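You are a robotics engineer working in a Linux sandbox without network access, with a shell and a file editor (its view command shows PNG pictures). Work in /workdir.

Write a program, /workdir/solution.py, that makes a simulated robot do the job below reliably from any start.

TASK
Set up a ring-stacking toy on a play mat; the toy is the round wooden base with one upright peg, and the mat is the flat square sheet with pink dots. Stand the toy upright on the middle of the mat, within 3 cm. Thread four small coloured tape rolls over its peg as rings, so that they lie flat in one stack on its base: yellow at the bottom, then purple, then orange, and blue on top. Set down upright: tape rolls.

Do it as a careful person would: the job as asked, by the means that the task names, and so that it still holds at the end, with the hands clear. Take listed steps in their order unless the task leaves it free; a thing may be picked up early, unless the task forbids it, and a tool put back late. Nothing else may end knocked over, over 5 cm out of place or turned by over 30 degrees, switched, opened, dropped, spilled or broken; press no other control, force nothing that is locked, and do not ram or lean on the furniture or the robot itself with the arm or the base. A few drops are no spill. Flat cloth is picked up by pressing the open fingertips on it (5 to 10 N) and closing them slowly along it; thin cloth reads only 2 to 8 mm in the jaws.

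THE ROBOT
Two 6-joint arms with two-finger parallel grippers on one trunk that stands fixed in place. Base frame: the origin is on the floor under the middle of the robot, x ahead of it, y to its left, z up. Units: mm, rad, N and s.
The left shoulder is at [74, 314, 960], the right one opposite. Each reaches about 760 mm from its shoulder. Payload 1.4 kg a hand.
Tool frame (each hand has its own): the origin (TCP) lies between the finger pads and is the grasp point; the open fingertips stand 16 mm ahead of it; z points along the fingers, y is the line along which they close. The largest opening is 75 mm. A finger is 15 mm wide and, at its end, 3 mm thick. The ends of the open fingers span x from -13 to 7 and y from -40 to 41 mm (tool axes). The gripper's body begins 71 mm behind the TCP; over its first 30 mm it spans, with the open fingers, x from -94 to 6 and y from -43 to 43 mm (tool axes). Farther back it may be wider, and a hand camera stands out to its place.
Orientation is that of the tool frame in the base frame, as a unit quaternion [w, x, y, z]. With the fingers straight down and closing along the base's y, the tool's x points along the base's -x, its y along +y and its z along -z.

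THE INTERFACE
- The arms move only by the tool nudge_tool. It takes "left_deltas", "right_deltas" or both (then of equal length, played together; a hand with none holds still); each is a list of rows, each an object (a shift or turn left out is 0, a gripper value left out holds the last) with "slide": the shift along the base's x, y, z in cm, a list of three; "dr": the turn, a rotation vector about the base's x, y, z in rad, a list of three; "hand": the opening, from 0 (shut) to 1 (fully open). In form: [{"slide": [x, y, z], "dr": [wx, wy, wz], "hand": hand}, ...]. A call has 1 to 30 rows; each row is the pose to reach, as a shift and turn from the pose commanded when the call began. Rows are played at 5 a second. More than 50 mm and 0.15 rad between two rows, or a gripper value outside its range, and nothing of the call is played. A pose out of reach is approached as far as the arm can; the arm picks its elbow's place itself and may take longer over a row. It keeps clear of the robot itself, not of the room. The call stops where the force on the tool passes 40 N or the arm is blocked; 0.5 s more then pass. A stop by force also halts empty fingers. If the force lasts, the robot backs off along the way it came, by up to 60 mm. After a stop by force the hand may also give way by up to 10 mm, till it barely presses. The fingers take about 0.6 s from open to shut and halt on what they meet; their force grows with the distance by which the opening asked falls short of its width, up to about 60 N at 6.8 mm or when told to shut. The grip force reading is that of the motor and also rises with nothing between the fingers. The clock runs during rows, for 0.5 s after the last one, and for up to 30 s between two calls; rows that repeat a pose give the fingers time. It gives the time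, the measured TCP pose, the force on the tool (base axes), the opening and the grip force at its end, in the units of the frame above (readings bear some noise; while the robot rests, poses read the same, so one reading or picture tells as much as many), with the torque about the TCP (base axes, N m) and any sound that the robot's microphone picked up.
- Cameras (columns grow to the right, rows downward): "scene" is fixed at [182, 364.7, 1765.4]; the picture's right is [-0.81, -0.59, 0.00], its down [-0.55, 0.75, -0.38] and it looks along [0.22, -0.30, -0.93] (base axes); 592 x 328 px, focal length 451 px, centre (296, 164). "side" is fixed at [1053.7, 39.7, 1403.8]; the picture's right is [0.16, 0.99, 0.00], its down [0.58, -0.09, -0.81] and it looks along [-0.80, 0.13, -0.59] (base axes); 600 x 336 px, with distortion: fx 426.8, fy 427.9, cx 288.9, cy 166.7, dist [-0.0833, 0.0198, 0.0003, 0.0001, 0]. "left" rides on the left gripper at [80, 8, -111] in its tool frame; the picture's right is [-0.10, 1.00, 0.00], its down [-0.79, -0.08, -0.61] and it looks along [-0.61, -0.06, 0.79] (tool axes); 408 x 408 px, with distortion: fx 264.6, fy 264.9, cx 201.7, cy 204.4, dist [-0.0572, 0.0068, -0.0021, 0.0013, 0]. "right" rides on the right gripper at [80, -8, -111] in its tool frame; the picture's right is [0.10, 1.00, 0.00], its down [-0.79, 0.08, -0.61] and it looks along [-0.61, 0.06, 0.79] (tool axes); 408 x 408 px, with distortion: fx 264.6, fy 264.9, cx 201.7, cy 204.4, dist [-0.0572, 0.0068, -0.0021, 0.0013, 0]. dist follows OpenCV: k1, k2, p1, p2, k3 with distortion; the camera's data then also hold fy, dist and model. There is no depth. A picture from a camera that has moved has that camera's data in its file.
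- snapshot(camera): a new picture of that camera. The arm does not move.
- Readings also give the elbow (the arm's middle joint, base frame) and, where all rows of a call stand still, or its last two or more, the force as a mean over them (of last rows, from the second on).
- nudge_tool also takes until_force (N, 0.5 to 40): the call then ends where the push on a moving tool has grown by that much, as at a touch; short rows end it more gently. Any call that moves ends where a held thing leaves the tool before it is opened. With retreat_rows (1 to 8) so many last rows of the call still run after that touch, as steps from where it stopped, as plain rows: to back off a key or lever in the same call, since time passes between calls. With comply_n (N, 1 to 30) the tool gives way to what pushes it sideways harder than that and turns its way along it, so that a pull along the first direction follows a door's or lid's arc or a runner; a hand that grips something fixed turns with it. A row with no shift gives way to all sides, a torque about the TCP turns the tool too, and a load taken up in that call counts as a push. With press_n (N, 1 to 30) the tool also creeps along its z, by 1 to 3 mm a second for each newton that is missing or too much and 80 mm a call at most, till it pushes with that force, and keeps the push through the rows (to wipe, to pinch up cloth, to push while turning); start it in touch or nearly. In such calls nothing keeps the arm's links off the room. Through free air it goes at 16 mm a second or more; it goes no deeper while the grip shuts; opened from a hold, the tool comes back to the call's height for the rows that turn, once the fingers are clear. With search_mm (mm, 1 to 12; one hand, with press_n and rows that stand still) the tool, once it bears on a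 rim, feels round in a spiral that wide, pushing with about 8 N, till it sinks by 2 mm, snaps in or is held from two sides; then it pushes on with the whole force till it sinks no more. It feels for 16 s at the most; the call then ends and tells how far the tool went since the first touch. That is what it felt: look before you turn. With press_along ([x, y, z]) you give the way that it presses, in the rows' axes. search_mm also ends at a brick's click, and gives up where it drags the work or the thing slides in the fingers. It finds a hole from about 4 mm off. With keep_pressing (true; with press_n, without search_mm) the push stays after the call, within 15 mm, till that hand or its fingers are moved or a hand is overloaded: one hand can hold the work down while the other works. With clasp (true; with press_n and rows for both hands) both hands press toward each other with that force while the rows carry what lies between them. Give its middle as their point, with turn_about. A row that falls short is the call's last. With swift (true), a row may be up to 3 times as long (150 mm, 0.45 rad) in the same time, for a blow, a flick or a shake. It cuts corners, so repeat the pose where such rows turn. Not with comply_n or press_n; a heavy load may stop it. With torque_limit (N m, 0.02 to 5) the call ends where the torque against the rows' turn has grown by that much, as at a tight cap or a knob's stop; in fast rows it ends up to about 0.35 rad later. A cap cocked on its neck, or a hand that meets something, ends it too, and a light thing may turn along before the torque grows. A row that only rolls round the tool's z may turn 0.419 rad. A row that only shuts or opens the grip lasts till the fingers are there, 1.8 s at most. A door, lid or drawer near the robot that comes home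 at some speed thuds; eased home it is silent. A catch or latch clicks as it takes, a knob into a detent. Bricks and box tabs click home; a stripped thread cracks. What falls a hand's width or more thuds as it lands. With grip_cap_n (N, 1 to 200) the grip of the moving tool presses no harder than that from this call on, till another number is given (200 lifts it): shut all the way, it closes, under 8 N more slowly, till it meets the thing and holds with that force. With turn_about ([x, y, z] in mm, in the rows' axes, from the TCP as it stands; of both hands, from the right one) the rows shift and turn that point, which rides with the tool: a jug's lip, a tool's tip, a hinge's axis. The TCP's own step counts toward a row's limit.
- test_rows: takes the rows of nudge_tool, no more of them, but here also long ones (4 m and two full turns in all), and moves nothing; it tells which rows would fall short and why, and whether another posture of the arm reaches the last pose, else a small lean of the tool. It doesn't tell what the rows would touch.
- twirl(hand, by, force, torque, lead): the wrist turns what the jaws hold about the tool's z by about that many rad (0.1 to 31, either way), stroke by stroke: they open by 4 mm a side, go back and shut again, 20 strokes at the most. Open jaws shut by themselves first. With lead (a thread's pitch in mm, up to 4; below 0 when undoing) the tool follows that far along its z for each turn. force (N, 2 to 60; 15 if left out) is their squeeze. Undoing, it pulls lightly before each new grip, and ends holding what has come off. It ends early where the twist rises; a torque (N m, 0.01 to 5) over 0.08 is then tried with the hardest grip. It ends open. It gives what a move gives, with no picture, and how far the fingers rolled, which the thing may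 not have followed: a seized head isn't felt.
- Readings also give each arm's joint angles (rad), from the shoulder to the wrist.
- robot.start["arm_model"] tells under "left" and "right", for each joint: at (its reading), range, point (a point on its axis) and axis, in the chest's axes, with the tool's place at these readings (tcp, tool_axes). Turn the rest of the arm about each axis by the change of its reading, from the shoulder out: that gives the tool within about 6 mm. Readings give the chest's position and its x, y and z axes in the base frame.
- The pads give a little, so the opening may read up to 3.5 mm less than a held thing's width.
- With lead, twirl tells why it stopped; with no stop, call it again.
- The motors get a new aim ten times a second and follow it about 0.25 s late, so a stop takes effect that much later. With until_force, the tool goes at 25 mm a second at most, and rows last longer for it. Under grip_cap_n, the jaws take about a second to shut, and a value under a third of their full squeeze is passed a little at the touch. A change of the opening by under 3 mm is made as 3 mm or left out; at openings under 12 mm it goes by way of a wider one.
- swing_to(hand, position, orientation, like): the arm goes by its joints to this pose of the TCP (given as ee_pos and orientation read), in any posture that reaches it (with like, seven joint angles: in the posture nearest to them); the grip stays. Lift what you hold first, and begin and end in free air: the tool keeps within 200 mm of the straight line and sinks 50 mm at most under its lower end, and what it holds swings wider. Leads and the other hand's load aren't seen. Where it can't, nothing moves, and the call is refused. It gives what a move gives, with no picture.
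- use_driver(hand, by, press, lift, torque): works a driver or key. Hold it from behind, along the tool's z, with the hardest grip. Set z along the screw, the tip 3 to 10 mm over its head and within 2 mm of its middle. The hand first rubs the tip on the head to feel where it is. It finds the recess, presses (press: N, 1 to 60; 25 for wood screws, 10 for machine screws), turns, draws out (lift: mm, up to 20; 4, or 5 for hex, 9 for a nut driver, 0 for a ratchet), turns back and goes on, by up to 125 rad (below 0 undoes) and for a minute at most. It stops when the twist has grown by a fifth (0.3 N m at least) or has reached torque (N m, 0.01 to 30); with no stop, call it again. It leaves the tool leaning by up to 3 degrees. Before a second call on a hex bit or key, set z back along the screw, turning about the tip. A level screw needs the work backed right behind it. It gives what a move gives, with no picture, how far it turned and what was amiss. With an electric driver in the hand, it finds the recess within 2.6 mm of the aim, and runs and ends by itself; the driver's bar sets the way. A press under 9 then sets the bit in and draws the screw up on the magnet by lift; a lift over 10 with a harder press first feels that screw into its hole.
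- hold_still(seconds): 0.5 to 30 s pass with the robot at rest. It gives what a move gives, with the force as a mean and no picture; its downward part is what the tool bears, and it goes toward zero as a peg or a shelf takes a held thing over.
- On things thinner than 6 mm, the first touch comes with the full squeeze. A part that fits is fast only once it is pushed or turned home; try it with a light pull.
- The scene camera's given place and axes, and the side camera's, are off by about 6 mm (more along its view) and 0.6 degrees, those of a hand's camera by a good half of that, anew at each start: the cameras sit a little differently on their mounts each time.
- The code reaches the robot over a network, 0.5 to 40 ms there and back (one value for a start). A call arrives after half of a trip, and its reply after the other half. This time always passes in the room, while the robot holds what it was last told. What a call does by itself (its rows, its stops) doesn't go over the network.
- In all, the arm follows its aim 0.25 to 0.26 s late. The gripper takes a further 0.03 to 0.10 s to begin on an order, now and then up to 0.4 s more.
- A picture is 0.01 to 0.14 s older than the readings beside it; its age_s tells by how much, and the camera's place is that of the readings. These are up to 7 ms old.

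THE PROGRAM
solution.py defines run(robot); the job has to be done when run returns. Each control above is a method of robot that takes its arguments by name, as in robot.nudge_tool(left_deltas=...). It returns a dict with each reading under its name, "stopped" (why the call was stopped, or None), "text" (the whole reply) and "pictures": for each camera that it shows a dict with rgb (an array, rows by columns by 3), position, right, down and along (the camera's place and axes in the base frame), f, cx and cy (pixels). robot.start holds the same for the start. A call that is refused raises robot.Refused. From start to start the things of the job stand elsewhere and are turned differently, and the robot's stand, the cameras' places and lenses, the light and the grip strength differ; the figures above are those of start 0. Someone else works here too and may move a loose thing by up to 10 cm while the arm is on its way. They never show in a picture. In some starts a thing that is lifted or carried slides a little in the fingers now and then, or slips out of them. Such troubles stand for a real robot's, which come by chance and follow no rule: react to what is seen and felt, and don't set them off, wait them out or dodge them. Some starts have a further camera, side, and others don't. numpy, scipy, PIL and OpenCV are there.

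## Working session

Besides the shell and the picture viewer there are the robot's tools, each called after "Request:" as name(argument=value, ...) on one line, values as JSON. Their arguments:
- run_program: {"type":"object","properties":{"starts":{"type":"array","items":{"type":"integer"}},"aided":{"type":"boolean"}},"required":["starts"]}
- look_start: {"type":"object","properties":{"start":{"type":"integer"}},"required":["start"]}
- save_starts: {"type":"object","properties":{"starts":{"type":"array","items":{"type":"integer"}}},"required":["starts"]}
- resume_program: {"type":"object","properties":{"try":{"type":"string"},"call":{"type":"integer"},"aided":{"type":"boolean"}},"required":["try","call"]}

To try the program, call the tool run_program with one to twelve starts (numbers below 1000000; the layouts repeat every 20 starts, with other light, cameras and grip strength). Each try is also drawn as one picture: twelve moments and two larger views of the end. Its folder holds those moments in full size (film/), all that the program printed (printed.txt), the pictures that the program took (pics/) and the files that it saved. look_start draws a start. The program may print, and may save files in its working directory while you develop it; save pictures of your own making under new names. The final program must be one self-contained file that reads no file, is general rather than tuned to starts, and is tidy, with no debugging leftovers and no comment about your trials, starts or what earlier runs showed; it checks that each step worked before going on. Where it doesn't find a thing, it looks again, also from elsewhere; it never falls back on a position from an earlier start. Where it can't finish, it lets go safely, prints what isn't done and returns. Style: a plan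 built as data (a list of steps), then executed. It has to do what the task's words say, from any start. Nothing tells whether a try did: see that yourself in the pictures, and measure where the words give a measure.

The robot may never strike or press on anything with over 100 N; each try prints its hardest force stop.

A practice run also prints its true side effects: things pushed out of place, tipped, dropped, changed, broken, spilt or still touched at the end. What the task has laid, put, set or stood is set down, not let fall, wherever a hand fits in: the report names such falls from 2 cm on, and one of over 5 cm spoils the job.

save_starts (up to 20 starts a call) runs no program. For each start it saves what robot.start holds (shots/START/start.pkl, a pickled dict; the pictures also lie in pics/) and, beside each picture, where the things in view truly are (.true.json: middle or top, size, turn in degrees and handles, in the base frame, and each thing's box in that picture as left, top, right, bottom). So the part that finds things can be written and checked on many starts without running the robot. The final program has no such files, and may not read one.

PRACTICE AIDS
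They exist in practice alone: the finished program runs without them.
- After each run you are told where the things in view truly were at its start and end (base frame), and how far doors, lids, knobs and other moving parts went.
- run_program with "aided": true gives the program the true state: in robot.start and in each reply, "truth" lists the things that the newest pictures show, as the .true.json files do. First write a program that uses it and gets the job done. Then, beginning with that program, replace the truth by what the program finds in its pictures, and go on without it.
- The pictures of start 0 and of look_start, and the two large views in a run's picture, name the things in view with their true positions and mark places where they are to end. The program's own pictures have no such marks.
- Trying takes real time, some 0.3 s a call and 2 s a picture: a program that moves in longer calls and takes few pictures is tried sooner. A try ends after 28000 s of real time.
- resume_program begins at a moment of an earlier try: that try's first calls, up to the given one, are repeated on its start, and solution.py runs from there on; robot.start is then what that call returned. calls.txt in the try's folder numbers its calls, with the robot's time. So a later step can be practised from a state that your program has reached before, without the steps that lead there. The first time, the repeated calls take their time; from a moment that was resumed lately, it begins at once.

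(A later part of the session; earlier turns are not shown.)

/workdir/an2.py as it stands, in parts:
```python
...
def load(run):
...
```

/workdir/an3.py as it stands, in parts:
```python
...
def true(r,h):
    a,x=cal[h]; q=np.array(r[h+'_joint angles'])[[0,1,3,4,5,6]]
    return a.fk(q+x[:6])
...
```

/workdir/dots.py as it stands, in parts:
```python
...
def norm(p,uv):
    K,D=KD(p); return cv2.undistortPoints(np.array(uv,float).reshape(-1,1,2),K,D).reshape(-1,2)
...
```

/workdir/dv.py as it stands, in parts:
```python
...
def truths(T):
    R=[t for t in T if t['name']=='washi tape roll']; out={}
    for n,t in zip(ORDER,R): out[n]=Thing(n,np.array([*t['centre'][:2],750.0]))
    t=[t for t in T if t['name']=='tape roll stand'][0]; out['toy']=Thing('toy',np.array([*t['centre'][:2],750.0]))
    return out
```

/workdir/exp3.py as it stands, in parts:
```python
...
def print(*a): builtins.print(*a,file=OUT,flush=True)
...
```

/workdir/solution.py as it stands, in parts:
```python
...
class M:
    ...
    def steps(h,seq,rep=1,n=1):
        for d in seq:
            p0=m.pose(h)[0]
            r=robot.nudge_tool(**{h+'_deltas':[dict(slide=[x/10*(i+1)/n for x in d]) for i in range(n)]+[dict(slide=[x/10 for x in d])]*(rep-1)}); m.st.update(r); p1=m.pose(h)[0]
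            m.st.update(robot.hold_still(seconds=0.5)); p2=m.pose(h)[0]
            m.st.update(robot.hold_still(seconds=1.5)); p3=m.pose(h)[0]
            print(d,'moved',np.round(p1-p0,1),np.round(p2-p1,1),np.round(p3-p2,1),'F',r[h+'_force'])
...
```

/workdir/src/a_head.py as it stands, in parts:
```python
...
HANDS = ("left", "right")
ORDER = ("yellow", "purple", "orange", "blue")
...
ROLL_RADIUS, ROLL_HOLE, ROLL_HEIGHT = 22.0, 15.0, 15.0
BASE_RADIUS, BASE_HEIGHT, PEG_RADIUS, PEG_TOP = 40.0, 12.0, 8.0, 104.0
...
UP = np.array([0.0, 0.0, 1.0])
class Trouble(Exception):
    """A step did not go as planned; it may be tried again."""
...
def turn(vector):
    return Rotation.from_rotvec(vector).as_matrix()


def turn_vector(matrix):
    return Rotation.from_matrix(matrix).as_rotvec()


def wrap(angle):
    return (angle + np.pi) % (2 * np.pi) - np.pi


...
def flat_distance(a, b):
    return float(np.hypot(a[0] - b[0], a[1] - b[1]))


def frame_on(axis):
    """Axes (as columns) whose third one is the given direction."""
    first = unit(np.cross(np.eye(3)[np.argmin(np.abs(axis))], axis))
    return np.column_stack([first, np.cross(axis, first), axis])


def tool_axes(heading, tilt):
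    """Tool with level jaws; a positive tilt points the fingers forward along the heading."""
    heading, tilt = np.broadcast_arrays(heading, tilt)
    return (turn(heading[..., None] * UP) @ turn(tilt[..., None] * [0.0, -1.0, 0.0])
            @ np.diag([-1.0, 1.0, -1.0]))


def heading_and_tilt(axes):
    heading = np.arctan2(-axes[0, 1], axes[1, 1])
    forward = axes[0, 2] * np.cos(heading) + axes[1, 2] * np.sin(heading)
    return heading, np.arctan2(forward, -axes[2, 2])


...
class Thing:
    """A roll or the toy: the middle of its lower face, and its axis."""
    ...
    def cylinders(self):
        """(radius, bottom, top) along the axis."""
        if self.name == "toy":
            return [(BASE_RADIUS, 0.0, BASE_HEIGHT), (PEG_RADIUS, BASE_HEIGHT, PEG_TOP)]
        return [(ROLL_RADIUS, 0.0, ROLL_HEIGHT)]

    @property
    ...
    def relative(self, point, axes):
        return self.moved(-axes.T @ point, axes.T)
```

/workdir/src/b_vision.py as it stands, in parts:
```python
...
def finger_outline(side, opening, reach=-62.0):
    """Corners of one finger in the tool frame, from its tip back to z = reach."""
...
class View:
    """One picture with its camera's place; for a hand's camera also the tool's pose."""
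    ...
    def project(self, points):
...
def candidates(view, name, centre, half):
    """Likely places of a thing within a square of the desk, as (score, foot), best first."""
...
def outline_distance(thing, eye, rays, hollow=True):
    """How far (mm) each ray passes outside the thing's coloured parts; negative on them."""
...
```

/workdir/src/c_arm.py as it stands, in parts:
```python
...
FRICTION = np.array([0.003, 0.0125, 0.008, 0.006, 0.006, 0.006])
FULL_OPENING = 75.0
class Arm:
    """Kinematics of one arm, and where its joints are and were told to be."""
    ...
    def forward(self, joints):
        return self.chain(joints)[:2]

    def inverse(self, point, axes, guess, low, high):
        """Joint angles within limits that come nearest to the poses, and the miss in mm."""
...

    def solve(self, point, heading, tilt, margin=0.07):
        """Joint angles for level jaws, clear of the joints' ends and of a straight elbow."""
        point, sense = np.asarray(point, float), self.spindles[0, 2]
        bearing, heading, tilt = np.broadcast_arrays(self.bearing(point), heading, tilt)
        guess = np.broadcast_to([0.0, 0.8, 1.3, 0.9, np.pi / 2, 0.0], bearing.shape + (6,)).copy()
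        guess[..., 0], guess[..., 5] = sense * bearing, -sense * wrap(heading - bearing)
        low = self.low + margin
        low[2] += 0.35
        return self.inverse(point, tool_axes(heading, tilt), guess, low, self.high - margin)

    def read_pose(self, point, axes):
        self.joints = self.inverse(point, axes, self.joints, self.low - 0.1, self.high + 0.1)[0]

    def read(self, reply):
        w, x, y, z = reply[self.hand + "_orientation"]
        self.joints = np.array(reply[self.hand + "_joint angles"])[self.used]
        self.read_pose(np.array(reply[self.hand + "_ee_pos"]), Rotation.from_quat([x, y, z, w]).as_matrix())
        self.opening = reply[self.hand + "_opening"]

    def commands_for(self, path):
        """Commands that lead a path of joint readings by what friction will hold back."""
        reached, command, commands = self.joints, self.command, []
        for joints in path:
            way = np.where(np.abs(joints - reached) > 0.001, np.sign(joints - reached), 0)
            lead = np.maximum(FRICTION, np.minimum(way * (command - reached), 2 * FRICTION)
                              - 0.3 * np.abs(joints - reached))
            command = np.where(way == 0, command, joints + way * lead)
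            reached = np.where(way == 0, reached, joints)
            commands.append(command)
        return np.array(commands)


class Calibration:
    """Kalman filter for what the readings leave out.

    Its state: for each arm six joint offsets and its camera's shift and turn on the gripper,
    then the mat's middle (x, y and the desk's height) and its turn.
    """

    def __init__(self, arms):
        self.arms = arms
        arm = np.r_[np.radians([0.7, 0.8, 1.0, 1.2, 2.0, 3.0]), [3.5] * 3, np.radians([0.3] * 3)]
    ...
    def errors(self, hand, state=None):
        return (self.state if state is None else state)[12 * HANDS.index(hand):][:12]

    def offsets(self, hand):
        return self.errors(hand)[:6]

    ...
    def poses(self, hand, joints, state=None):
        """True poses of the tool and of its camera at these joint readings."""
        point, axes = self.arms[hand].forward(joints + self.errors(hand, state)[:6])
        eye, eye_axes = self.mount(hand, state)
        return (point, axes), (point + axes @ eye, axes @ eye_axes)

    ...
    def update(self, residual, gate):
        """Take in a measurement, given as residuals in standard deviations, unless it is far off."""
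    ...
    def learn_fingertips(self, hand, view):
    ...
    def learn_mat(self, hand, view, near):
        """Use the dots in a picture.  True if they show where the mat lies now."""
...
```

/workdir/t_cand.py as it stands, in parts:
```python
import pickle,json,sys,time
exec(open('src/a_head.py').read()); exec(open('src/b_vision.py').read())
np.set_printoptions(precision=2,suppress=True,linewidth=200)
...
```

```bash
cd /workdir && python3 - <<'EOF'
s=open('src/c_arm.py').read()
old=s[s.index("    def solve(self"):s.index("    def read_pose")]
new='''    def solve(self, poses, offsets):
        """True joint angles for poses (x, y, z, heading, tilt), clear of the joints' ends."""
        bearing, sense = self.bearing(poses), self.spindles[0, 2]
        guess = np.broadcast_to([0.0, 0.8, 1.3, 0.9, np.pi / 2, 0.0], bearing.shape + (6,)).copy()
        guess[..., 0], guess[..., 5] = sense * bearing, -sense * wrap(poses[..., 3] - bearing)
        return self.inverse(poses[..., :3], tool_axes(poses[..., 3], poses[..., 4]), guess,
                            self.low + offsets + [0.05, 0.05, 0.35, 0.05, 0.05, 0.05], self.high + offsets - 0.05)

    def to_polar(self, pose):
        """(bearing, radius, height, yaw from the bearing, tilt) of a pose."""
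        bearing = self.bearing(pose)
        return np.array([bearing, flat_distance(pose, self.pivots[0]), pose[2], wrap(pose[3] - bearing), pose[4]])

    def from_polar(self, polar):
        bearing, radius, height, yaw, tilt = np.moveaxis(np.asarray(polar), -1, 0)
        return np.stack([self.pivots[0, 0] + radius * np.cos(bearing), self.pivots[0, 1] + radius * np.sin(bearing),
                         height, bearing + yaw, tilt], -1)

'''
s=s.replace(old,new)
s=s.replace('''        return np.array(commands)

''','''        return np.array(commands)

    def follow_up(self, commands, before):
        """After a move, correct the idea of the command by where the joints came to rest."""
        way = np.sign(commands[-1] - self.joints) * (np.abs(self.joints - before) > 0.004)
        for step in np.diff(np.vstack([self.command, commands]), axis=0):
            way = np.where((np.abs(step) > 0.001) & (way != 0), np.sign(step), way)
        lead = commands[-1] - self.joints
        lead = np.where(way == 0, lead, 0.6 * lead + 0.4 * way * FRICTION)
        self.command = self.joints + np.clip(lead, -2.5 * FRICTION, 2.5 * FRICTION)

''',1)
open('src/c_arm.py','w').write(s)
s=open('src/a_head.py').read()
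s=s.replace('''        return [(ROLL_RADIUS, 0.0, ROLL_HEIGHT)]
''','''        if self.name == "peg":
            return [(PEG_RADIUS, 0.0, PEG_TOP)]
        return [(ROLL_RADIUS, 0.0, ROLL_HEIGHT)]
''')
open('src/a_head.py','w').write(s)
EOF
cat > src/d_rig.py <<'EOF'


class Rig:
    """The robot's pictures and motions.  A pose is (x, y, z, heading, tilt) with level jaws."""

    def __init__(self, robot):
        self.robot = robot
        self.arms = {hand: Arm(hand, robot.start) for hand in HANDS}
        self.calibration = Calibration(self.arms)

    def joints(self, hand):
        return self.arms[hand].joints + self.calibration.offsets(hand)

    def tool(self, hand):
        return self.arms[hand].forward(self.joints(hand))

    def pose(self, hand):
        point, axes = self.tool(hand)
        return np.r_[point, heading_and_tilt(axes)]

    def solve(self, hand, poses):
        return self.arms[hand].solve(np.asarray(poses), self.calibration.offsets(hand))

    def picture(self, camera):
        return View(self.robot.snapshot(camera=camera)["pictures"][camera])

    def look(self, hand):
        view, arm = self.picture(hand), self.arms[hand]
        axes = view.axes @ arm.camera[1].T
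        arm.read_pose(view.point - axes @ arm.camera[0], axes)
        view.joints, view.opening = arm.joints, arm.opening
        self.calibration.place(hand, view)
        return view

    def play(self, hand, rows, **options):
        try:
            reply = self.robot.nudge_tool(**{hand + "_deltas": rows}, **options)
        except self.robot.Refused as refusal:
            raise Trouble(f"a move was refused ({refusal})") from None
        for arm in self.arms.values():
            arm.read(reply)
        if reply["stopped"] or "out of reach" in reply["text"]:
            self.arms[hand].command = self.arms[hand].joints.copy()
            raise Trouble(f"the {hand} arm fell short ({reply['stopped'] or 'out of reach'})")

    def follow(self, hand, path, opening=None):
        """Move through rows of true joint angles."""
        arm, path = self.arms[hand], path - self.calibration.offsets(hand)
        jaws = {} if opening is None else {"hand": opening / FULL_OPENING}
        for part in np.array_split(path, int(np.ceil(len(path) / 30))):
            commands, before = arm.commands_for(part), arm.joints
            points, axes = arm.forward(np.vstack([arm.command, commands]))
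            self.play(hand, [{"slide": ((point - points[0]) / 10).tolist(),
                              "dr": turn_vector(row @ axes[0].T).tolist(), **jaws}
                             for point, row in zip(points[1:], axes[1:])])
            arm.follow_up(commands, before)

    def leg(self, hand, joints, poses, step):
        """Rows that ease from these joint angles along the poses, at most step mm apart."""
        path = self.solve(hand, poses)[0]
        path += np.linspace(1, 0, len(path))[:, None] * (joints - path[0])
        points, axes = self.arms[hand].forward(path)
        turned = np.linalg.norm(turn_vector(axes[1:] @ np.swapaxes(axes[:-1], 1, 2)), axis=1)
        effort = np.maximum(np.linalg.norm(np.diff(points, axis=0), axis=1) / step, turned / 0.1)
        effort = np.r_[0, np.cumsum(effort + 1e-9)]
        count = int(np.ceil(effort[-1] * np.pi / 2))
        marks = effort[-1] * (1 - np.cos(np.pi * np.arange(1, count + 1) / count)) / 2
        return np.column_stack([np.interp(marks, effort, column) for column in path.T])

    def travel(self, hand, pose, height, opening=None):
        """Go up to at least this height, round the arm's foot, and down to the pose."""
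        arm, here = self.arms[hand], self.pose(hand)
        start, end = arm.to_polar(here), arm.to_polar(pose)
        stations = [start, start.copy(), end.copy(), end]
        if flat_distance(here, pose) > 12 or np.abs(end - start)[3:].max() > 0.1:
            stations[1][2], stations[2][2] = max(start[2], height), max(end[2], height)
        path = self.joints(hand)[None]
        for begin, finish in zip(stations, stations[1:]):
            if np.any(begin != finish):
                path = np.vstack([path, self.leg(hand, path[-1], arm.from_polar(np.linspace(begin, finish, 25)), 28.0)])
        self.follow(hand, path, opening)

    def glide(self, hand, pose, step=12.0, opening=None):
        """Go straight to the pose."""
        here = self.pose(hand)
        here[3] = pose[3] + wrap(here[3] - pose[3])
        self.follow(hand, self.leg(hand, self.joints(hand), np.linspace(here, pose, 12), step), opening)

    def rise(self, hand, by, step=12.0):
        self.glide(hand, self.pose(hand) + [0, 0, by, 0, 0], step)

    def grip(self, hand, force):
        self.play(hand, [{"hand": 0.0}] * 3, grip_cap_n=force)
        return self.arms[hand].opening

    def release(self, hand, opening):
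        start = self.arms[hand].opening
        self.play(hand, [{"hand": min(1.0, width / FULL_OPENING)} for width in (start + 4, opening, opening)])
EOF
cat > src/e_plan.py <<'EOF'


# -------------------------------------------------------------------------------------- grasps

GRIP_POINT = np.array([-1.0, 0.0, 10.0])     # where a thing's axis crosses the fingers
FINGER_DEPTH = 72.0                          # free room between the fingers behind that point
PEG_GRIP = PEG_TOP - 20.0
APPROACH_OPENING = 64.0
CHEST = np.array([[-110.0, -440.0, -1000.0], [150.0, 440.0, 865.0]])
TILTS = np.radians([-25, -20, -10, 0, 10, 18, 25, 30, 35, 40])
YAWS = np.radians(np.arange(-115, 116, 11.5))


def gripper_points():
    """Points on the open fingers, and on the body, wrist and camera, in the tool frame."""
    fingers = []
    for z in np.linspace(16, -62, 10):
        corners = np.vstack([finger_outline(side, APPROACH_OPENING, z)[4:] for side in (-1, 1)])
        for first in (0, 1, 4, 5):
            fingers.append(np.linspace(corners[first], corners[first + 2], 2 + int((16 - z) / 10)))
    boxes = [((-94, -75, -75), (9, 75, -62)), ((-94, -45, -110), (9, 45, -75)),
             ((-85, -40, -220), (0, 40, -110)), ((9, -12, -125), (60, 12, -105)), ((58, -28, -140), (104, 28, -98))]
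    body = [np.stack(np.meshgrid(*[np.linspace(a, b, 2 + int((b - a) / 22)) for a, b in zip(*box)]), -1).reshape(-1, 3)
            for box in boxes]
    return np.vstack(fingers), np.vstack(body)


FINGER_POINTS, BODY_POINTS = gripper_points()


def grip_height(name, tilt):
    """Height above its foot at which a thing is gripped; the fingertips stay clear of its foot."""
    if name == "toy":
        return np.full(np.shape(tilt), PEG_GRIP)
    return 4.0 + 6.0 * np.cos(tilt) + np.maximum(7.0 * np.sin(tilt), -4.0 * np.sin(tilt))


def grip_pose(name, foot, heading, tilt):
    heading, tilt = np.broadcast_arrays(heading, tilt)
    point = foot + grip_height(name, tilt)[..., None] * UP - tool_axes(heading, tilt) @ GRIP_POINT
    return np.concatenate([point, heading[..., None], tilt[..., None]], -1)


def raised(pose, by):
    return pose + np.array([0, 0, by, 0, 0])


def peg_excess(peg_length, tilt):
    """By how much a peg that stands this far above a roll's foot is too long for the fingers."""
    room = (FINGER_DEPTH - PEG_RADIUS * np.abs(np.sin(tilt))) / np.cos(tilt)
    excess = np.maximum(peg_length + 3.0 - grip_height("roll", tilt) - room, 0)
    return np.where(tilt < np.radians(-19), 0.0, excess)


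def distance_to(thing, points):
    local = (points - thing.foot) @ frame_on(thing.axis)
    radial, height = np.hypot(local[..., 0], local[..., 1]), local[..., 2]
    return np.min([np.hypot(np.maximum(radial - radius, 0), height - np.clip(height, bottom, top))
                   for radius, bottom, top in thing.cylinders], 0)


def crowding_cost(poses, obstacles, desk):
    """Cost of the gripper's nearness to things, to the desk and to the robot's chest."""
    axes = np.swapaxes(tool_axes(poses[..., 3], poses[..., 4]), -1, -2)
    fingers, body = (poses[..., None, :3] + points @ axes for points in (FINGER_POINTS, BODY_POINTS))
    gaps = [(np.linalg.norm(body - np.clip(body, *CHEST), axis=-1).min(-1), 45.0),
            (body[..., 2].min(-1) - desk, 40.0)]
    for thing in obstacles:
        if flat_distance(thing.foot, poses.reshape(-1, 5)[0]) < 280:
            gaps += [(distance_to(thing, fingers).min(-1), 15.0), (distance_to(thing, body).min(-1), 40.0)]
    return sum(8 * np.maximum(1 - gap / wanted, 0) ** 2 + np.where(gap < 0.15 * wanted, 100, 0) for gap, wanted in gaps)


def clutter_cost(view, thing, headings):
    """Cost of what a picture shows where the fingertips would come down beside a roll."""
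    ahead, aside = np.meshgrid(np.arange(-10.0, 19, 4), np.r_[27:42:3, -27:-42:-3])
    spots = np.c_[ahead.ravel(), aside.ravel(), np.full(ahead.size, 6.0)]
    spots = thing.foot + spots @ np.swapaxes(turn(headings[:, None] * UP), 1, 2)
    pixels = view.project(spots).astype(np.float32)
    rgb = cv2.remap(cv2.blur(view.rgb, (5, 5)), pixels, None, cv2.INTER_LINEAR)
    shown = cv2.remap(view.free.astype(np.uint8), pixels, None, cv2.INTER_NEAREST) > 0
    shown &= outline_distance(thing, view.point, spots - view.point, hollow=False) > 3.0
    if not shown.any():
        return np.zeros(len(headings))
    level = rgb.mean(-1) + 1
    odd = (level < 0.6 * np.percentile(level[shown], 75)) | (np.ptp(rgb, axis=-1) > 0.4 * level)
    return 6.0 * (odd & shown).sum(1) / np.maximum(shown.sum(1), 20)


@dataclass
class Grasp:
    """How a thing is carried: by which hand, at what tilt, with which heading at either end."""
    cost: float
    hand: str
    tilt: float
    pick: float
    place: float


def reach_cost(rig, hand, poses, lift):
    """Cost of the arm's posture at the poses, which have to be in reach up to lift mm higher."""
    joints, miss = rig.solve(hand, [poses, raised(poses, lift)])
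    yaw = wrap(poses[..., 3] - rig.arms[hand].bearing(poses))
    return (np.where(miss > 1.0, 100 + miss, 0).sum(0) + 2 * np.maximum(0.9 - joints[..., 2], 0).max(0)
            + 0.25 * yaw ** 2)


def best_grasp(rig, hand, thing, goal, obstacles, peg_length=0.0, view=None):
    """The cheapest way for one hand to bring a thing to a goal; a cost of 100 or more means none."""
    desk, arm = rig.calibration.desk, rig.arms[hand]
    picks = grip_pose(thing.name, thing.foot, arm.bearing(thing.foot) + YAWS, TILTS[:, None])
    places = grip_pose(thing.name, goal, arm.bearing(goal) + YAWS, TILTS[:, None])
    pick = reach_cost(rig, hand, picks, 45.0) + crowding_cost(picks, obstacles, desk)
    if view is not None and thing.name in ORDER:
        pick += clutter_cost(view, thing, picks[0, :, 3])
    others = [other for other in obstacles if not (peg_length and flat_distance(other.foot, goal) < 15)]
    place = reach_cost(rig, hand, places, max(peg_length + 25.0, 45.0)) + crowding_cost(places, others, desk)
    total = pick[:, :, None] + place[:, None, :] + 0.1 * np.abs(YAWS[:, None] - YAWS)
    total += (1.5 * (TILTS - 0.15) ** 2 + 8 * np.maximum(TILTS - 0.5, 0)
              + 0.5 * peg_excess(peg_length, TILTS))[:, None, None]
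    tilt, first, second = np.unravel_index(total.argmin(), total.shape)
    return Grasp(total.min(), hand, TILTS[tilt], picks[tilt, first, 3], places[tilt, second, 3])
EOF
cat > t_plan.py <<'EOF'
exec(open('dv.py').read())
for f in 'd_rig e_plan'.split(): exec(open(f'/workdir/src/{f}.py').read())
class R: pass
print(len(FINGER_POINTS),len(BODY_POINTS))
for k in range(20):
    r=R(); r.start=pickle.load(open(f'shots/{k}/start.pkl','rb')); rig=Rig(r)
    T=[]
    for f in sorted(glob.glob(f'shots/{k}/pics/*.true.json')):
        t=json.load(open(f))['things']
        if len(t)>len(T): T=t
    tr=truths(T); mat=np.array([t for t in T if 'dotted' in t['name']][0]['centre'])
    line='%2d '%k; t0=time.time()
    for lv,n in enumerate(('toy',)+ORDER):
        if n not in tr: continue
        goal=mat+UP*(0 if n=='toy' else 12+15*(lv-1)); pl=0 if n=='toy' else 104-12-15*(lv-1)
        g=min((best_grasp(rig,h,tr[n],goal,[t for m,t in tr.items() if m!=n],pl) for h in HANDS),key=lambda g:g.cost)
        a=rig.arms[g.hand]
        line+='| %s %s %.1f t%3.0f y%4.0f %4.0f '%(n[0],g.hand[0],g.cost,np.degrees(g.tilt),np.degrees(wrap(g.pick-a.bearing(tr[n].foot))),np.degrees(wrap(g.place-a.bearing(goal))))
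        tr[n]=Thing(n,goal)
    print(line,'%.1f'%(time.time()-t0))
EOF
python3 t_plan.py
```

```text
216 451Traceback (most recent call last):
  File "/workdir/t_plan.py", line 16, in <module>
    g=min((best_grasp(rig,h,tr[n],goal,[t for m,t in tr.items() if m!=n],pl) for h in HANDS),key=lambda g:g.cost)
  File "/workdir/t_plan.py", line 16, in <genexpr>
    g=min((best_grasp(rig,h,tr[n],goal,[t for m,t in tr.items() if m!=n],pl) for h in HANDS),key=lambda g:g.cost)
           ~~~~~~~~~~^^^^^^^^^^^^^^^^^^^^^^^^^^^^^^^^^^^^^^^^^^^^^^^^^^^^^^^
  File "<string>", line 111, in best_grasp
  File "<string>", line 40, in grip_pose
  File "<string>", line 68, in tool_axes
  File "<string>", line 40, in turn
  File "scipy/spatial/transform/_rotation.pyx", line 1280, in scipy.spatial.transform._rotation.Rotation.from_rotvec
ValueError: Expected `rot_vec` to have shape (3,) or (N, 3), got (10, 21, 3)
```

```bash
cd /workdir && python3 - <<'EOF'
s=open('src/a_head.py').read()
s=s.replace('''    return Rotation.from_rotvec(vector).as_matrix()
''','''    return Rotation.from_rotvec(np.reshape(vector, (-1, 3))).as_matrix().reshape(np.shape(vector) + (3,))
''').replace('''    return Rotation.from_matrix(matrix).as_rotvec()
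''','''    return Rotation.from_matrix(np.reshape(matrix, (-1, 3, 3))).as_rotvec().reshape(np.shape(matrix)[:-1])
''')
open('src/a_head.py','w').write(s)
EOF
python3 t_plan.py
```

```text
216 451
 0 | t l 0.0 t 10 y   0    0 | y l 1.2 t-20 y  11   92 | p l 0.0 t 10 y   0    0 | o r 0.1 t 25 y   0    0 | b r 0.2 t 25 y   0    0  1.3
 1 | t l 0.2 t 25 y   0    0 | y l 1.2 t 35 y   0    0 | p r 0.0 t 10 y   0    0 | o l 0.1 t 25 y -11  -11 | b r 0.0 t 10 y   0    0  1.3
 2 | t l 0.0 t 18 y   0    0 | y l 1.3 t 35 y -23  -11 | p r 0.4 t 30 y   0    0 | o r 0.4 t 30 y   0    0 | b r 0.4 t 30 y   0    0  1.3
 3 | t l 0.0 t 10 y   0    0 | y l 1.0 t-20 y  34   80 | p r 0.0 t 18 y   0    0 | o r 0.0 t 18 y   0    0 | b r 0.0 t 18 y   0    0  1.4
 4 | t l 0.0 t 18 y   0    0 | y l 1.2 t 35 y   0    0 | p l 0.1 t 18 y   0    0 | o r 0.4 t 30 y   0    0 | b r 0.4 t 30 y   0    0  1.3
 5 | t l 0.0 t 10 y   0    0 | y l 1.0 t-20 y  11   80 | p l 0.0 t 10 y   0    0 | o r 0.4 t 30 y   0    0 | b r 0.4 t 30 y   0    0  1.3
 6 | t l 0.0 t 10 y   0    0 | y l 1.2 t-20 y  23   92 | p l 0.0 t 18 y   0    0 | o r 0.1 t 25 y   0    0 | b r 0.1 t 25 y   0    0  1.4
 7 | t l 0.0 t 18 y   0    0 | y l 1.2 t 35 y   0    0 | p l 0.4 t 30 y   0    0 | o r 0.4 t 30 y   0    0 | b r 0.4 t 30 y   0    0  1.3
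 8 | t l 0.0 t 18 y   0    0 | y l 1.2 t 35 y   0    0 | p l 0.1 t 25 y   0    0 | o r 0.4 t 30 y   0    0 | b r 0.7 t 30 y   0    0  1.3
 9 | t l 0.0 t 18 y   0    0 | y l 1.2 t 35 y   0    0 | p l 0.1 t 18 y   0    0 | o r 0.4 t 30 y   0    0 | b r 0.4 t 30 y   0    0  1.4
10 | t r 0.0 t 18 y   0    0 | y r 0.4 t-20 y -23  -11 | p r 1.2 t-25 y  46   34 | o r 0.2 t-10 y -11  -11 | b r 0.1 t  0 y -23  -11  1.4
11 | t l 0.0 t 10 y   0    0 | y l 1.0 t-20 y  11   80 | p r 0.0 t 18 y   0    0 | o r 0.0 t 18 y   0    0 | b r 0.0 t 18 y   0    0  1.4
12 | t l 0.0 t 10 y   0    0 | y l 1.2 t-20 y -11  -92 | p l 0.1 t 25 y   0    0 | o r 0.1 t 25 y   0    0 | b r 0.1 t 25 y   0    0  1.3
13 | t l 0.0 t 10 y   0    0 | y l 1.0 t-20 y -11  -80 | p l 0.0 t 10 y   0    0 | o r 0.4 t 30 y   0    0 | b r 0.4 t 30 y   0    0  1.3
14 | t l 0.0 t 18 y   0    0 | y l 1.2 t 35 y   0    0 | p l 0.1 t 25 y   0    0 | o r 0.4 t 30 y   0    0 | b r 0.4 t 30 y   0    0  1.4
15 | t l 0.0 t 18 y   0    0 | y r 1.2 t 35 y   0    0 | p l 0.0 t 18 y   0    0 | o r 0.0 t 18 y   0    0 | b r 0.4 t 25 y  46   11  1.4
16 | t l 0.0 t 10 y   0    0 | y l 1.3 t-20 y -46  -92 | p r 0.1 t 10 y  23   11 | o r 0.0 t 10 y   0    0 | b r 0.0 t 10 y   0    0  1.2
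17 | t l 0.0 t 10 y   0    0 | y l 1.0 t-20 y  11   80 | p l 0.0 t 10 y   0    0 | o r 0.4 t 30 y   0    0 | b l 0.2 t 25 y  11   11  1.3
18 | t l 0.0 t 10 y   0    0 | y l 1.2 t-20 y -11  -92 | p r 0.1 t 10 y  23   11 | o r 0.0 t 10 y   0    0 | b r 0.0 t 10 y   0    0  1.4
19 | t l 0.0 t 10 y   0    0 | y l 1.0 t-20 y  11   80 | p l 0.0 t 18 y   0    0 | o r 0.0 t 18 y   0    0 | b r 0.0 t 18 y   0    0  1.4
```

```bash
cd /workdir && cat > src/f_job.py <<'EOF'


# ----------------------------------------------------------------------------------------- job

GOOD_MATCH = 0.75
SAFE_HEIGHT = PEG_TOP + 40.0     # of the tool above the desk while it travels
TOY_LIFT = 38.0
MAT_TOLERANCE = 18.0
ATTEMPTS = 8


@dataclass
class Load:
    """What a hand holds: the thing in the tool frame, and the pose at which it was taken."""
    hand: str
    thing: Thing
    origin: np.ndarray
    width: float


class Job:
    """What is known about the desk, and the actions on it."""

    def __init__(self, robot):
        self.rig = Rig(robot)
        self.calibration = self.rig.calibration
        self.fixed_cameras = [name for name in robot.start["pictures"] if name not in HANDS]
        self.things, self.stack = {}, []
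        self.calibrated, self.parked = set(), set()
        self.hand = self.load = None
        self.mat_found = self.toy_checked = False
        self.survey([View(robot.start["pictures"][name]) for name in self.fixed_cameras])

    # Looking.

    def on_desk(self, point):
        return np.r_[point[:2], self.calibration.desk]

    def sightings(self, views, name):
        found = [c for view in views for c in candidates(view, name, self.on_desk([400.0, 0.0]), 660.0)]
        return sorted(found, key=lambda c: -c[0])

    def survey(self, views):
        for name in COLOURS:
            found = self.sightings(views, name)
            if found and found[0][0] > 0.45:
                self.things[name] = Thing(name, found[0][1])

    def likely_places(self, name):
        """Where to look: where it was last seen, where the fixed cameras suggest, then all over."""
        last = self.things.get(name)
        if last is not None:
            yield last.foot
        for hand in HANDS:
            self.park(hand)
        for _, foot in self.sightings([self.rig.picture(camera) for camera in self.fixed_cameras], name)[:3]:
            yield foot
        spots = [arm.from_polar([side * bearing, radius, self.calibration.desk, 0, 0])[:3]
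                 for side, arm in zip((1, -1), self.rig.arms.values())
                 for radius, bearings in ((330, (-0.7, 0.0, 0.7, 1.3)), (520, (-0.55, -0.15, 0.25, 0.65, 1.05)))
                 for bearing in bearings]
        yield from sorted(spots, key=lambda spot: flat_distance(spot, (400, 0) if last is None else last.foot))

    def vantage(self, target, heading, tilt, height=SAFE_HEIGHT):
        """Pose from which the hand's camera has the target well in view."""
        eye = self.rig.arms[self.hand].camera[0] @ tool_axes(0.0, tilt).T
        back = np.maximum((height + eye[2]) * np.tan(tilt + 0.3) + eye[0], 0)
        return np.r_[target[0] - back * np.cos(heading), target[1] - back * np.sin(heading),
                     self.calibration.desk + height, heading, tilt]

    def go(self, pose, opening=None, height=SAFE_HEIGHT):
        self.rig.travel(self.hand, pose, self.calibration.desk + height, opening)

    def overlook(self, target, yaw=0.0, least_tilt=-0.2):
        """A picture of the target from high up, as steeply as the hand can."""
        heading = self.rig.arms[self.hand].bearing(target) + yaw
        poses = [self.vantage(target, heading, tilt, SAFE_HEIGHT + 40) for tilt in np.linspace(least_tilt, 0.6, 7)]
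        self.go(poses[np.maximum(self.rig.solve(self.hand, poses)[1], 1.0).argmin()], FULL_OPENING)
        return self.rig.look(self.hand)

    def search(self, name, recognise):
        for place in self.likely_places(name):
            self.take_up(min(HANDS, key=lambda hand: flat_distance(place, self.rig.arms[hand].pivots[0])))
            view = self.overlook(place)
            for _ in range(2):
                if recognise(view, self.on_desk(place)):
                    return
                found = candidates(view, name, self.on_desk(place), 220.0)
                if not found or flat_distance(found[0][1], place) < 25:
                    break
                place = found[0][1]
                view = self.overlook(place)
        self.things.pop(name, None)
        raise Trouble(f"cannot find {name}")

    def read_mat(self, view, near):
        seen = self.calibration.learn_mat(self.hand, view, near)
        self.calibration.place(self.hand, view)
        if seen:
            self.things["mat"] = Thing("mat", self.calibration.mat)
        return seen

    def seat(self, level):
        """Foot of the ring at this level of the stack."""
        return self.things["toy"].foot + (BASE_HEIGHT + level * ROLL_HEIGHT) * UP

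    def obstacles(self, name):
        skipped = ["mat", name] + (self.stack if name == "toy" else []) + ([self.load.thing.name] if self.load else [])
        return [thing for other, thing in self.things.items() if other not in skipped]

    def rings_on(self, toy):
        """The stack as it would lie on the toy at this pose."""
        shift = toy.foot - self.things["toy"].foot if self.stack else 0.0
        return [Thing(name, self.things[name].foot + shift) for name in self.stack]

    def note(self, thing):
        if thing.name == "toy":
            self.things.update({ring.name: ring for ring in self.rings_on(thing)})
        self.things[thing.name] = thing

    def spot(self, view, name, near=None):
        """Measure a thing that stands on the desk, near where it was; None if it is not there."""
        known = self.things.get(name)
        near = self.on_desk(known.foot if near is None else near)
        hidden = self.obstacles(name) + ([self.load.thing.moved(*view.tool)] if self.load else [])
        guesses = [(near, 3.0)] if known is not None and known.match else []
        guesses += [(foot, 30.0) for _, foot in candidates(view, name, near, 150.0)[:2]]
        for foot, shift in guesses:
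            guess = Thing(name, foot)
            rings = self.rings_on(guess) if name == "toy" else []
            thing = fit_outline(view, guess, hidden + rings, (shift, shift, 1.5))
            if thing.match > GOOD_MATCH and flat_distance(thing.foot, foot) < 5 + shift / 2:
                self.note(Thing(name, thing.foot, UP, thing.match))
                return self.things[name]
        return None

    def spot_loose_rolls(self, view, around):
        for name in ORDER:
            known = self.things.get(name)
            if name not in self.stack and (known is None or flat_distance(known.foot, around) < 260):
                if not (self.load and self.load.thing.name == name):
                    self.spot(view, name, around)

    def spot_ring(self, view, level):
        """Whether the roll for this level lies flat in its place on the peg."""
        seat = self.seat(level)
        ring = fit_outline(view, Thing(ORDER[level], seat), [Thing("peg", seat + 2 * UP)], (8.0, 8.0, 8.0), 0.15)
        if ring.match < GOOD_MATCH or flat_distance(ring.foot, seat) > 12 or abs(ring.foot - seat)[2] > 7 or ring.lean > 0.2:
            return False
        self.note(Thing(ring.name, np.r_[ring.foot[:2], seat[2]], UP, ring.match))
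        return True

    def spot_load(self, view):
        """Measure how the held thing lies in the fingers."""
        load = self.load
        if abs(self.rig.arms[load.hand].opening - load.width) > 6:
            raise Trouble(f"{load.thing.name} has left the fingers")
        guess = load.thing.moved(*view.tool)
        rings = self.rings_on(guess) if guess.name == "toy" else []
        thing = fit_outline(view, guess, rings, (6.0, 6.0, 6.0), 0.15)
        if thing.match < GOOD_MATCH - 0.1:
            raise Trouble(f"{thing.name} does not sit well in the fingers")
        load.thing = thing.relative(*view.tool)

    # Moving.

    def park(self, hand):
        if hand not in self.parked:
            side, height = (1 if hand == "left" else -1), self.calibration.desk + 260
            self.rig.travel(hand, self.rig.arms[hand].from_polar([side * 0.8, 250.0, height, 0.0, 0.0]), height - 60)
            self.parked.add(hand)

    def take_up(self, hand):
        """Make this the working hand, with the other one out of its way."""
        self.park(HANDS[hand == "left"])
        self.parked.discard(hand)
        self.hand = hand
        if self.mat_found and hand not in self.calibrated:
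            self.calibrate()

    def calibrate(self):
        good = 0
        for yaw, tilt in ((0.0, 0.45), (1.2, -0.2), (-1.2, -0.2), (0.5, 0.1), (-0.5, 0.1)):
            view = self.overlook(self.calibration.mat, yaw, tilt)
            self.calibration.learn_fingertips(self.hand, view)
            self.calibration.place(self.hand, view)
            good += self.read_mat(view, self.calibration.mat)
            if good == 3:
                self.calibrated.add(self.hand)
                return
        self.mat_found = False
        raise Trouble("the mat is not where it was")

    def choose_grasp(self, name, goal, peg_length=0.0, view=None):
        grasps = [best_grasp(self.rig, hand, self.things[name], goal, self.obstacles(name), peg_length, view)
                  for hand in HANDS]
        return min(grasps, key=lambda grasp: grasp.cost + 0.4 * (grasp.hand != self.hand))

    def pick(self, name, goal, peg_length=0.0):
        """Take a thing in a way that suits its goal, lift it a little, and return the grasp."""
        if name not in self.things:
            self.search(name, lambda view, near: self.spot(view, name, near))
        grasp = self.choose_grasp(name, goal, peg_length)
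        for _ in range(4):
            self.take_up(grasp.hand)
            self.go(self.vantage(self.things[name].foot, grasp.pick, min(grasp.tilt, 0.5)), APPROACH_OPENING)
            view = self.rig.look(self.hand)
            if not self.spot(view, name):
                self.search(name, lambda view, near: self.spot(view, name, near))
                grasp = self.choose_grasp(name, goal, peg_length)
                continue
            self.spot_loose_rolls(view, self.things[name].foot)
            grasp = self.choose_grasp(name, goal, peg_length, view)
            if grasp.cost >= 100:
                raise Trouble(f"no way to take {name}")
            if grasp.hand == self.hand and self.close_in(name, grasp):
                return grasp
        raise Trouble(f"{name} keeps moving")

    def close_in(self, name, grasp):
        """Go down round a thing and grip it.  False if it turns out to be elsewhere."""
        def pose():
            return grip_pose(name, self.things[name].foot, grasp.pick, grasp.tilt)

        planned = self.things[name].foot
        self.go(raised(pose(), 45.0), APPROACH_OPENING)
        for height in (45.0, 0.0, 0.0):
            if not self.spot(self.rig.look(self.hand), name) or flat_distance(self.things[name].foot, planned) > 15:
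                return False
            miss = self.rig.pose(self.hand) - pose()
            if np.abs(miss[:3]).max() < 2.5:
                break
            if height and np.hypot(*miss[:2]) > 4:
                self.rig.glide(self.hand, raised(pose(), 35.0))
            self.rig.glide(self.hand, pose())
        if np.abs(self.rig.pose(self.hand) - pose())[:3].max() > 6:
            raise Trouble(f"the fingers cannot get round {name}")
        width = self.rig.grip(self.hand, 30.0 if name == "toy" else 20.0)
        if abs(width + 1.5 - 2 * (PEG_RADIUS if name == "toy" else ROLL_RADIUS)) > 5:
            raise Trouble(f"the fingers missed {name}")
        held = self.things[name].relative(*self.rig.tool(self.hand))
        held.foot[1] = 0.0
        self.load = Load(self.hand, held, self.rig.pose(self.hand), width)
        self.rig.rise(self.hand, 18.0)
        self.spot_load(self.rig.look(self.hand))
        return True

    def carry_pose(self, foot, heading, tilt):
        """Pose at which the held thing stands upright with its foot at this place."""
        held = self.load.thing
        level = np.arctan2(-held.axis[0], -held.axis[2])
        tilt += np.sign(level - tilt) * np.clip(abs(level - tilt) - 0.06, 0, 0.2)
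        return np.r_[foot - tool_axes(heading, tilt) @ held.foot, heading, tilt]

    def lower(self, pose):
        """Bring the held thing down onto its place, let go, and lift the hand clear."""
        for _ in range(3):
            self.rig.glide(self.hand, pose, 6.0)
            if self.rig.pose(self.hand)[2] - pose[2] < 1.5:
                break
        if self.rig.pose(self.hand)[2] - pose[2] > 7:
            raise Trouble(f"{self.load.thing.name} does not go down")
        self.let_go()

    def let_go(self):
        load, self.load = self.load, None
        thing = load.thing.moved(*self.rig.tool(self.hand))
        self.note(Thing(thing.name, self.on_desk(thing.foot), UP, thing.match))
        self.rig.release(self.hand, APPROACH_OPENING)
        self.lift_clear()

    def lift_clear(self):
        pose = self.rig.pose(self.hand)
        if pose[2] < self.calibration.desk + SAFE_HEIGHT - 10:
            self.rig.glide(self.hand, raised(pose, self.calibration.desk + SAFE_HEIGHT - pose[2]), 16.0)

    def recover(self):
        """Get back to empty fingers above the desk: what is still held goes back where it was."""
        if self.load and abs(self.rig.arms[self.hand].opening - self.load.width) > 6:
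            name, self.load = self.load.thing.name, None
            self.note(Thing(name, self.on_desk(self.rig.pose(self.hand))))
        if self.load:
            self.go(raised(self.load.origin, 10.0))
            self.lower(self.load.origin)
        elif self.hand:
            self.rig.release(self.hand, APPROACH_OPENING)
            self.lift_clear()

    # The steps.

    def find_mat(self):
        self.search("mat", self.read_mat)
        self.mat_found = True

    def toy_stands_on_mat(self):
        return self.toy_checked and flat_distance(self.things["toy"].foot, self.calibration.mat) < MAT_TOLERANCE

    def inspect(self, view=None):
        """See where the toy stands on the mat, and which rings lie on it."""
        self.toy_checked = False
        if view is None or not (self.read_mat(view, self.calibration.mat) and self.spot(view, "toy")):
            view = self.overlook(self.things["toy"].foot)
            if not self.read_mat(view, self.calibration.mat):
                self.find_mat()
                view = self.overlook(self.things["toy"].foot)
            if not self.spot(view, "toy"):
                self.search("toy", lambda view, near: self.spot(view, "toy", near))
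                view = self.overlook(self.things["toy"].foot)
        while self.stack and not self.spot_ring(view, len(self.stack) - 1):
            view = self.overlook(self.things["toy"].foot, 0.6)
            if not self.spot_ring(view, len(self.stack) - 1):
                self.things[self.stack.pop()].match = 0.0
        self.toy_checked = True

    def stand_toy(self):
        self.toy_checked = False
        grasp = self.pick("toy", self.calibration.mat)
        height = self.load.origin[2] - self.calibration.desk + TOY_LIFT
        for _ in range(3):
            middle = self.calibration.mat
            self.go(self.carry_pose(middle + TOY_LIFT * UP, grasp.place, grasp.tilt), height=height)
            view = self.rig.look(self.hand)
            self.spot_load(view)
            self.read_mat(view, middle)
            if flat_distance(middle, self.calibration.mat) < 8:
                break
        self.rig.glide(self.hand, self.carry_pose(self.calibration.mat + 10 * UP, grasp.place, grasp.tilt))
        self.lower(self.carry_pose(self.calibration.mat - UP, grasp.place, grasp.tilt))
        self.inspect()

    def thread(self, name):
        level = len(self.stack)
        peg_length = PEG_TOP - BASE_HEIGHT - level * ROLL_HEIGHT
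        grasp = self.pick(name, self.seat(level), peg_length)

        def pose(height):
            return self.carry_pose(self.seat(level) + height * UP, grasp.place, grasp.tilt)

        def check():
            """Measure roll and toy; returns how far the roll is from the peg's axis."""
            view = self.rig.look(self.hand)
            self.spot_load(view)
            if not self.spot(view, "toy") or not self.toy_stands_on_mat():
                self.toy_checked = False
                raise Trouble("the toy is not where it was")
            return flat_distance(self.load.thing.moved(*view.tool).middle, self.things["toy"].foot)

        self.go(self.vantage(self.seat(level), grasp.place, grasp.tilt))
        check()
        self.go(pose(peg_length + 22))
        for _ in range(5):
            self.rig.glide(self.hand, pose(peg_length + 10), 6.0)
            if check() < 2.5:
                break
        self.rig.glide(self.hand, pose(peg_length - 14), 6.0)
        check()
        for height in np.linspace(peg_length - 14, 10, 2 + int(peg_length / 50))[1:]:
            self.rig.glide(self.hand, pose(height), 6.0)
        check()
        self.lower(pose(float(peg_excess(peg_length, grasp.tilt)) - 0.5))
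        self.stack.append(name)
        self.things[name].foot[2] = self.seat(level)[2]
        self.go(self.vantage(self.seat(level), grasp.place, grasp.tilt))
        self.inspect(self.rig.look(self.hand))


@dataclass
class Step:
    words: str
    action: object
    holds: object
    attempts: int = 0


def make_plan(job):
    plan = [Step("find the mat", job.find_mat, lambda: job.mat_found),
            Step("stand the toy on the middle of the mat", job.stand_toy, job.toy_stands_on_mat)]
    return plan + [Step(f"thread the {name} roll over the peg", lambda name=name: job.thread(name),
                        lambda name=name: name in job.stack) for name in ORDER]


def run(robot):
    job = Job(robot)
    plan = make_plan(job)
    while True:
        step = next((step for step in plan if not step.holds()), None)
        if step is None or step.attempts == ATTEMPTS:
            break
        step.attempts += 1
        try:
            job.recover()
            step.action()
        except Trouble as trouble:
            print(f"Trouble with '{step.words}': {trouble}.")
    job.recover()
    for hand in HANDS:
        job.park(hand)
    undone = [step.words for step in plan if not step.holds()]
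    print("Not done: " + "; ".join(undone) + "." if undone else "Done.")
EOF
cat > src/z_dev.py <<'EOF'


# ---- development only
import builtins, pickle, time, traceback
np.set_printoptions(precision=1, suppress=True, linewidth=220)
OUT = open("out.txt", "w")
def log(*a): builtins.print(*a, file=OUT, flush=True)
_print = print
def print(*a): _print(*a); log("!!", *a)
STATE = dict(n=0, truth={}, clock=0, views=[])
class Rec:
    def __init__(s, robot):
        s.r = robot; s.log = [("start", {}, robot.start)]; s.start = robot.start; s.Refused = robot.Refused; s.truth(robot.start)
    def truth(s, r):
        T = r.get("truth")
        if T: STATE["truth"] = T["things"] if isinstance(T, dict) else T
    def __getattr__(s, n):
        f = getattr(s.r, n)
        def g(**k):
            r = f(**k); s.log.append((n, k, r)); s.truth(r); STATE["n"] += 1; STATE["clock"] = r.get("clock", STATE["clock"]); STATE["last"] = r
            extra = [l for l in r["text"].split("\n") if "sound" in l or "heard" in l or "short" in l]
            if r["stopped"] or extra: log("  STOP", STATE["n"], r["stopped"], extra)
            return r
        return g
def true_of(t):
    nm = "tape roll stand" if t.name == "toy" else "washi tape roll"
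    c = [x for x in STATE["truth"] if x["name"] == nm]
    if not c: return ""
    mid = t.at(52 if t.name == "toy" else 7.5)
    x = min(c, key=lambda x: np.linalg.norm(x["centre"] - mid))
    return "true %s tilt %s err %s" % (np.array(x["centre"]), x["tilt"], mid - x["centre"])
_fit = fit_outline
def fit_outline(view, guess, *a, **k):
    t = _fit(view, guess, *a, **k)
    rel = t.relative(*view.tool)
    log("    fit", STATE["n"], t.name, t.foot, "d", t.foot - guess.foot, "lean %.1f m %.2f" % (np.degrees(t.lean), t.match), "tool", rel.at(7.5), true_of(t))
    STATE["views"].append((STATE["n"], dict(point=view.point, axes=view.axes, tool=view.tool, opening=view.opening), t.__dict__.copy(), guess.__dict__.copy(), [h.__dict__.copy() for h in (a[0] if a else [])], a[1:], k))
    return t
def wrap_method(cls, name, after):
    f = getattr(cls, name)
    def g(self, *a, **k):
        r = f(self, *a, **k); after(self, r, *a, **k); return r
    setattr(cls, name, g)
def moved(kind):
    def after(rig, r, hand, pose, *a, **k):
        e = rig.pose(hand) - pose
        log("  %s %d t=%.0f %s" % (kind, STATE["n"], STATE["clock"], hand[0]), pose[:3], np.degrees(pose[3:]), "err", e[:3], np.degrees(wrap(e[3:])), "F", STATE["last"][hand + "_force"])
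    return after
wrap_method(Rig, "travel", moved("travel")); wrap_method(Rig, "glide", moved("glide"))
wrap_method(Rig, "grip", lambda rig, r, hand, f: log("  grip", STATE["n"], r, STATE["last"][hand + "_grip_force"]))
wrap_method(Rig, "release", lambda rig, r, hand, f: log("  release", STATE["n"]))
wrap_method(Job, "read_mat", lambda j, r, *a: log("    mat", STATE["n"], r, j.calibration.mat, np.degrees(j.calibration.offsets(j.hand)), j.calibration.errors(j.hand)[6:9]))
wrap_method(Job, "choose_grasp", lambda j, g, name, *a, **k: log("grasp", name, g.hand, "%.2f" % g.cost, np.degrees([g.tilt, g.pick, g.place])))
_run = run
def run(robot):
    robot = Rec(robot); t0 = time.time()
    try: _run(robot)
    except Exception: _print(traceback.format_exc()[-900:]); log(traceback.format_exc())
    finally:
        _print("calls", STATE["n"], "clock", STATE["clock"], "real %.0f" % (time.time() - t0))
        pickle.dump(robot.log, open("log.pkl", "wb")); pickle.dump(STATE["views"], open("fits.pkl", "wb"))
EOF
cat > build.sh <<'EOF'
cd /workdir
if [ "$1" = final ]; then cat src/[a-y]_*.py > solution.py; else cat src/*.py > solution.py; fi
python3 -c "import ast;ast.parse(open('solution.py').read())" && wc -l solution.py
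EOF
sh build.sh; df -h /workdir | tail -1
```

```text
1317 solution.py
/dev/vda        252G  1.6G   80G   2% /
```

Request:
run_program(starts=[0], aided=true)

```text
start 0: the program ran to its end; ended at 1610 s after 704 calls; force stops 1, the hardest at 40 N; side effects: none; picture: runs/005_start0/film.png
truly, at the start (base frame, mm): tape roll stand middle [508.0, 368.0, 802.0], turned -64.0 degrees; dotted paper sheet middle [455.0, 50.0, 750.0], its own corners [[374.0, 120.0, 750.0], [384.0, -31.0, 750.0], [536.0, -21.0, 750.0], [526.0, 131.0, 750.0]], 100% lying open; washi tape roll middle [402.0, 298.0, 757.0], turned 172.0 degrees; peg of the tape roll stand top [508.0, 368.0, 762.0], turned -64.0 degrees; washi tape roll middle [360.0, -70.0, 757.0], turned 108.0 degrees; washi tape roll middle [443.0, -154.0, 757.0], turned -76.0 degrees; washi tape roll middle [500.0, -60.0, 757.0], turned 100.0 degrees; journal pen middle [612.0, -129.0, 756.0], turned 2.0 degrees; pen cap middle [616.0, -186.0, 756.0], turned 2.0 degrees
truly, at the end (base frame, mm): tape roll stand middle [456.0, 55.0, 802.0], turned -108.0 degrees; dotted paper sheet middle [462.0, 61.0, 750.0], its own corners [[381.0, 131.0, 750.0], [391.0, -20.0, 750.0], [543.0, -10.0, 750.0], [533.0, 142.0, 750.0]], 100% lying open; washi tape roll middle [452.0, 50.0, 770.0], turned 58.0 degrees; peg of the tape roll stand top [456.0, 55.0, 762.0], turned -108.0 degrees; washi tape roll middle [461.0, 53.0, 785.0], turned 127.0 degrees; washi tape roll middle [458.0, 53.0, 800.0], turned -52.0 degrees; washi tape roll middle [502.0, -59.0, 757.0], turned 100.0 degrees
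truly, parts that move: brayer drum turns from 0 (shut) to 360 (open) degrees: -0 at the start, -0 to -0 on the way, -0 at the end; tweezer leg turns from 0 (shut) to 3 (open) degrees: -0 at the start, -0 to -0 on the way, -0 at the end; tape runner roller turns from 0 (shut) to 360 (open) degrees: -0 at the start, -0 to -0 on the way, -0 at the end; album ring half turns from 0 (shut) to 100 (open) degrees: 0 at the start, 0 to 0 on the way, 0 at the end; album cover turns from 0 (shut) to 186 (open) degrees: -0 at the start, -0 to -0 on the way, -0 at the end
Trouble with 'thread the blue roll over the peg': blue does not go down.
Trouble with 'thread the blue roll over the peg': blue does not go down.
Trouble with 'thread the blue roll over the peg': the toy is not where it was.
Trouble with 'thread the yellow roll over the peg': the right arm fell short (stopped in row 8 (right hand): the arm was blocked; the commanded pose is now the measured one).
Trouble with 'thread the yellow roll over the peg': the right arm fell short (stopped in row 9 (right hand): the arm was blocked; the commanded pose is now the measured one).
Trouble with 'thread the yellow roll over the peg': the right arm fell short (stopped in row 9 (right hand): the arm was blocked; the commanded pose is now the measured one).
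Trouble with 'thread the yellow roll over the peg': the right arm fell short (stopped in row 8 (right hand): the arm was blocked; the commanded pose is now the measured one).
Trouble with 'thread the yellow roll over the peg': the right arm fell short (stopped in row 7 (right hand): the arm was blocked; the commanded pose is now the measured one).
Trouble with 'thread the yellow roll over the peg': the right arm fell short (stopped in row 8 (right hand): the arm was blocked; the commanded pose is now the measured one).
Trouble with 'thread the yellow roll over the peg': the right arm fell short (stopped in row 7 (right hand): the force on the tool passed its limit at 40 N (the readings are from after the stop); the commanded pose is now the measured one).
Not done: thread the yellow roll over the peg; thread the purple roll over the peg; thread the orange roll over the peg; thread the blue roll over the peg.
calls 704 clock 1609.5 real 1385
```

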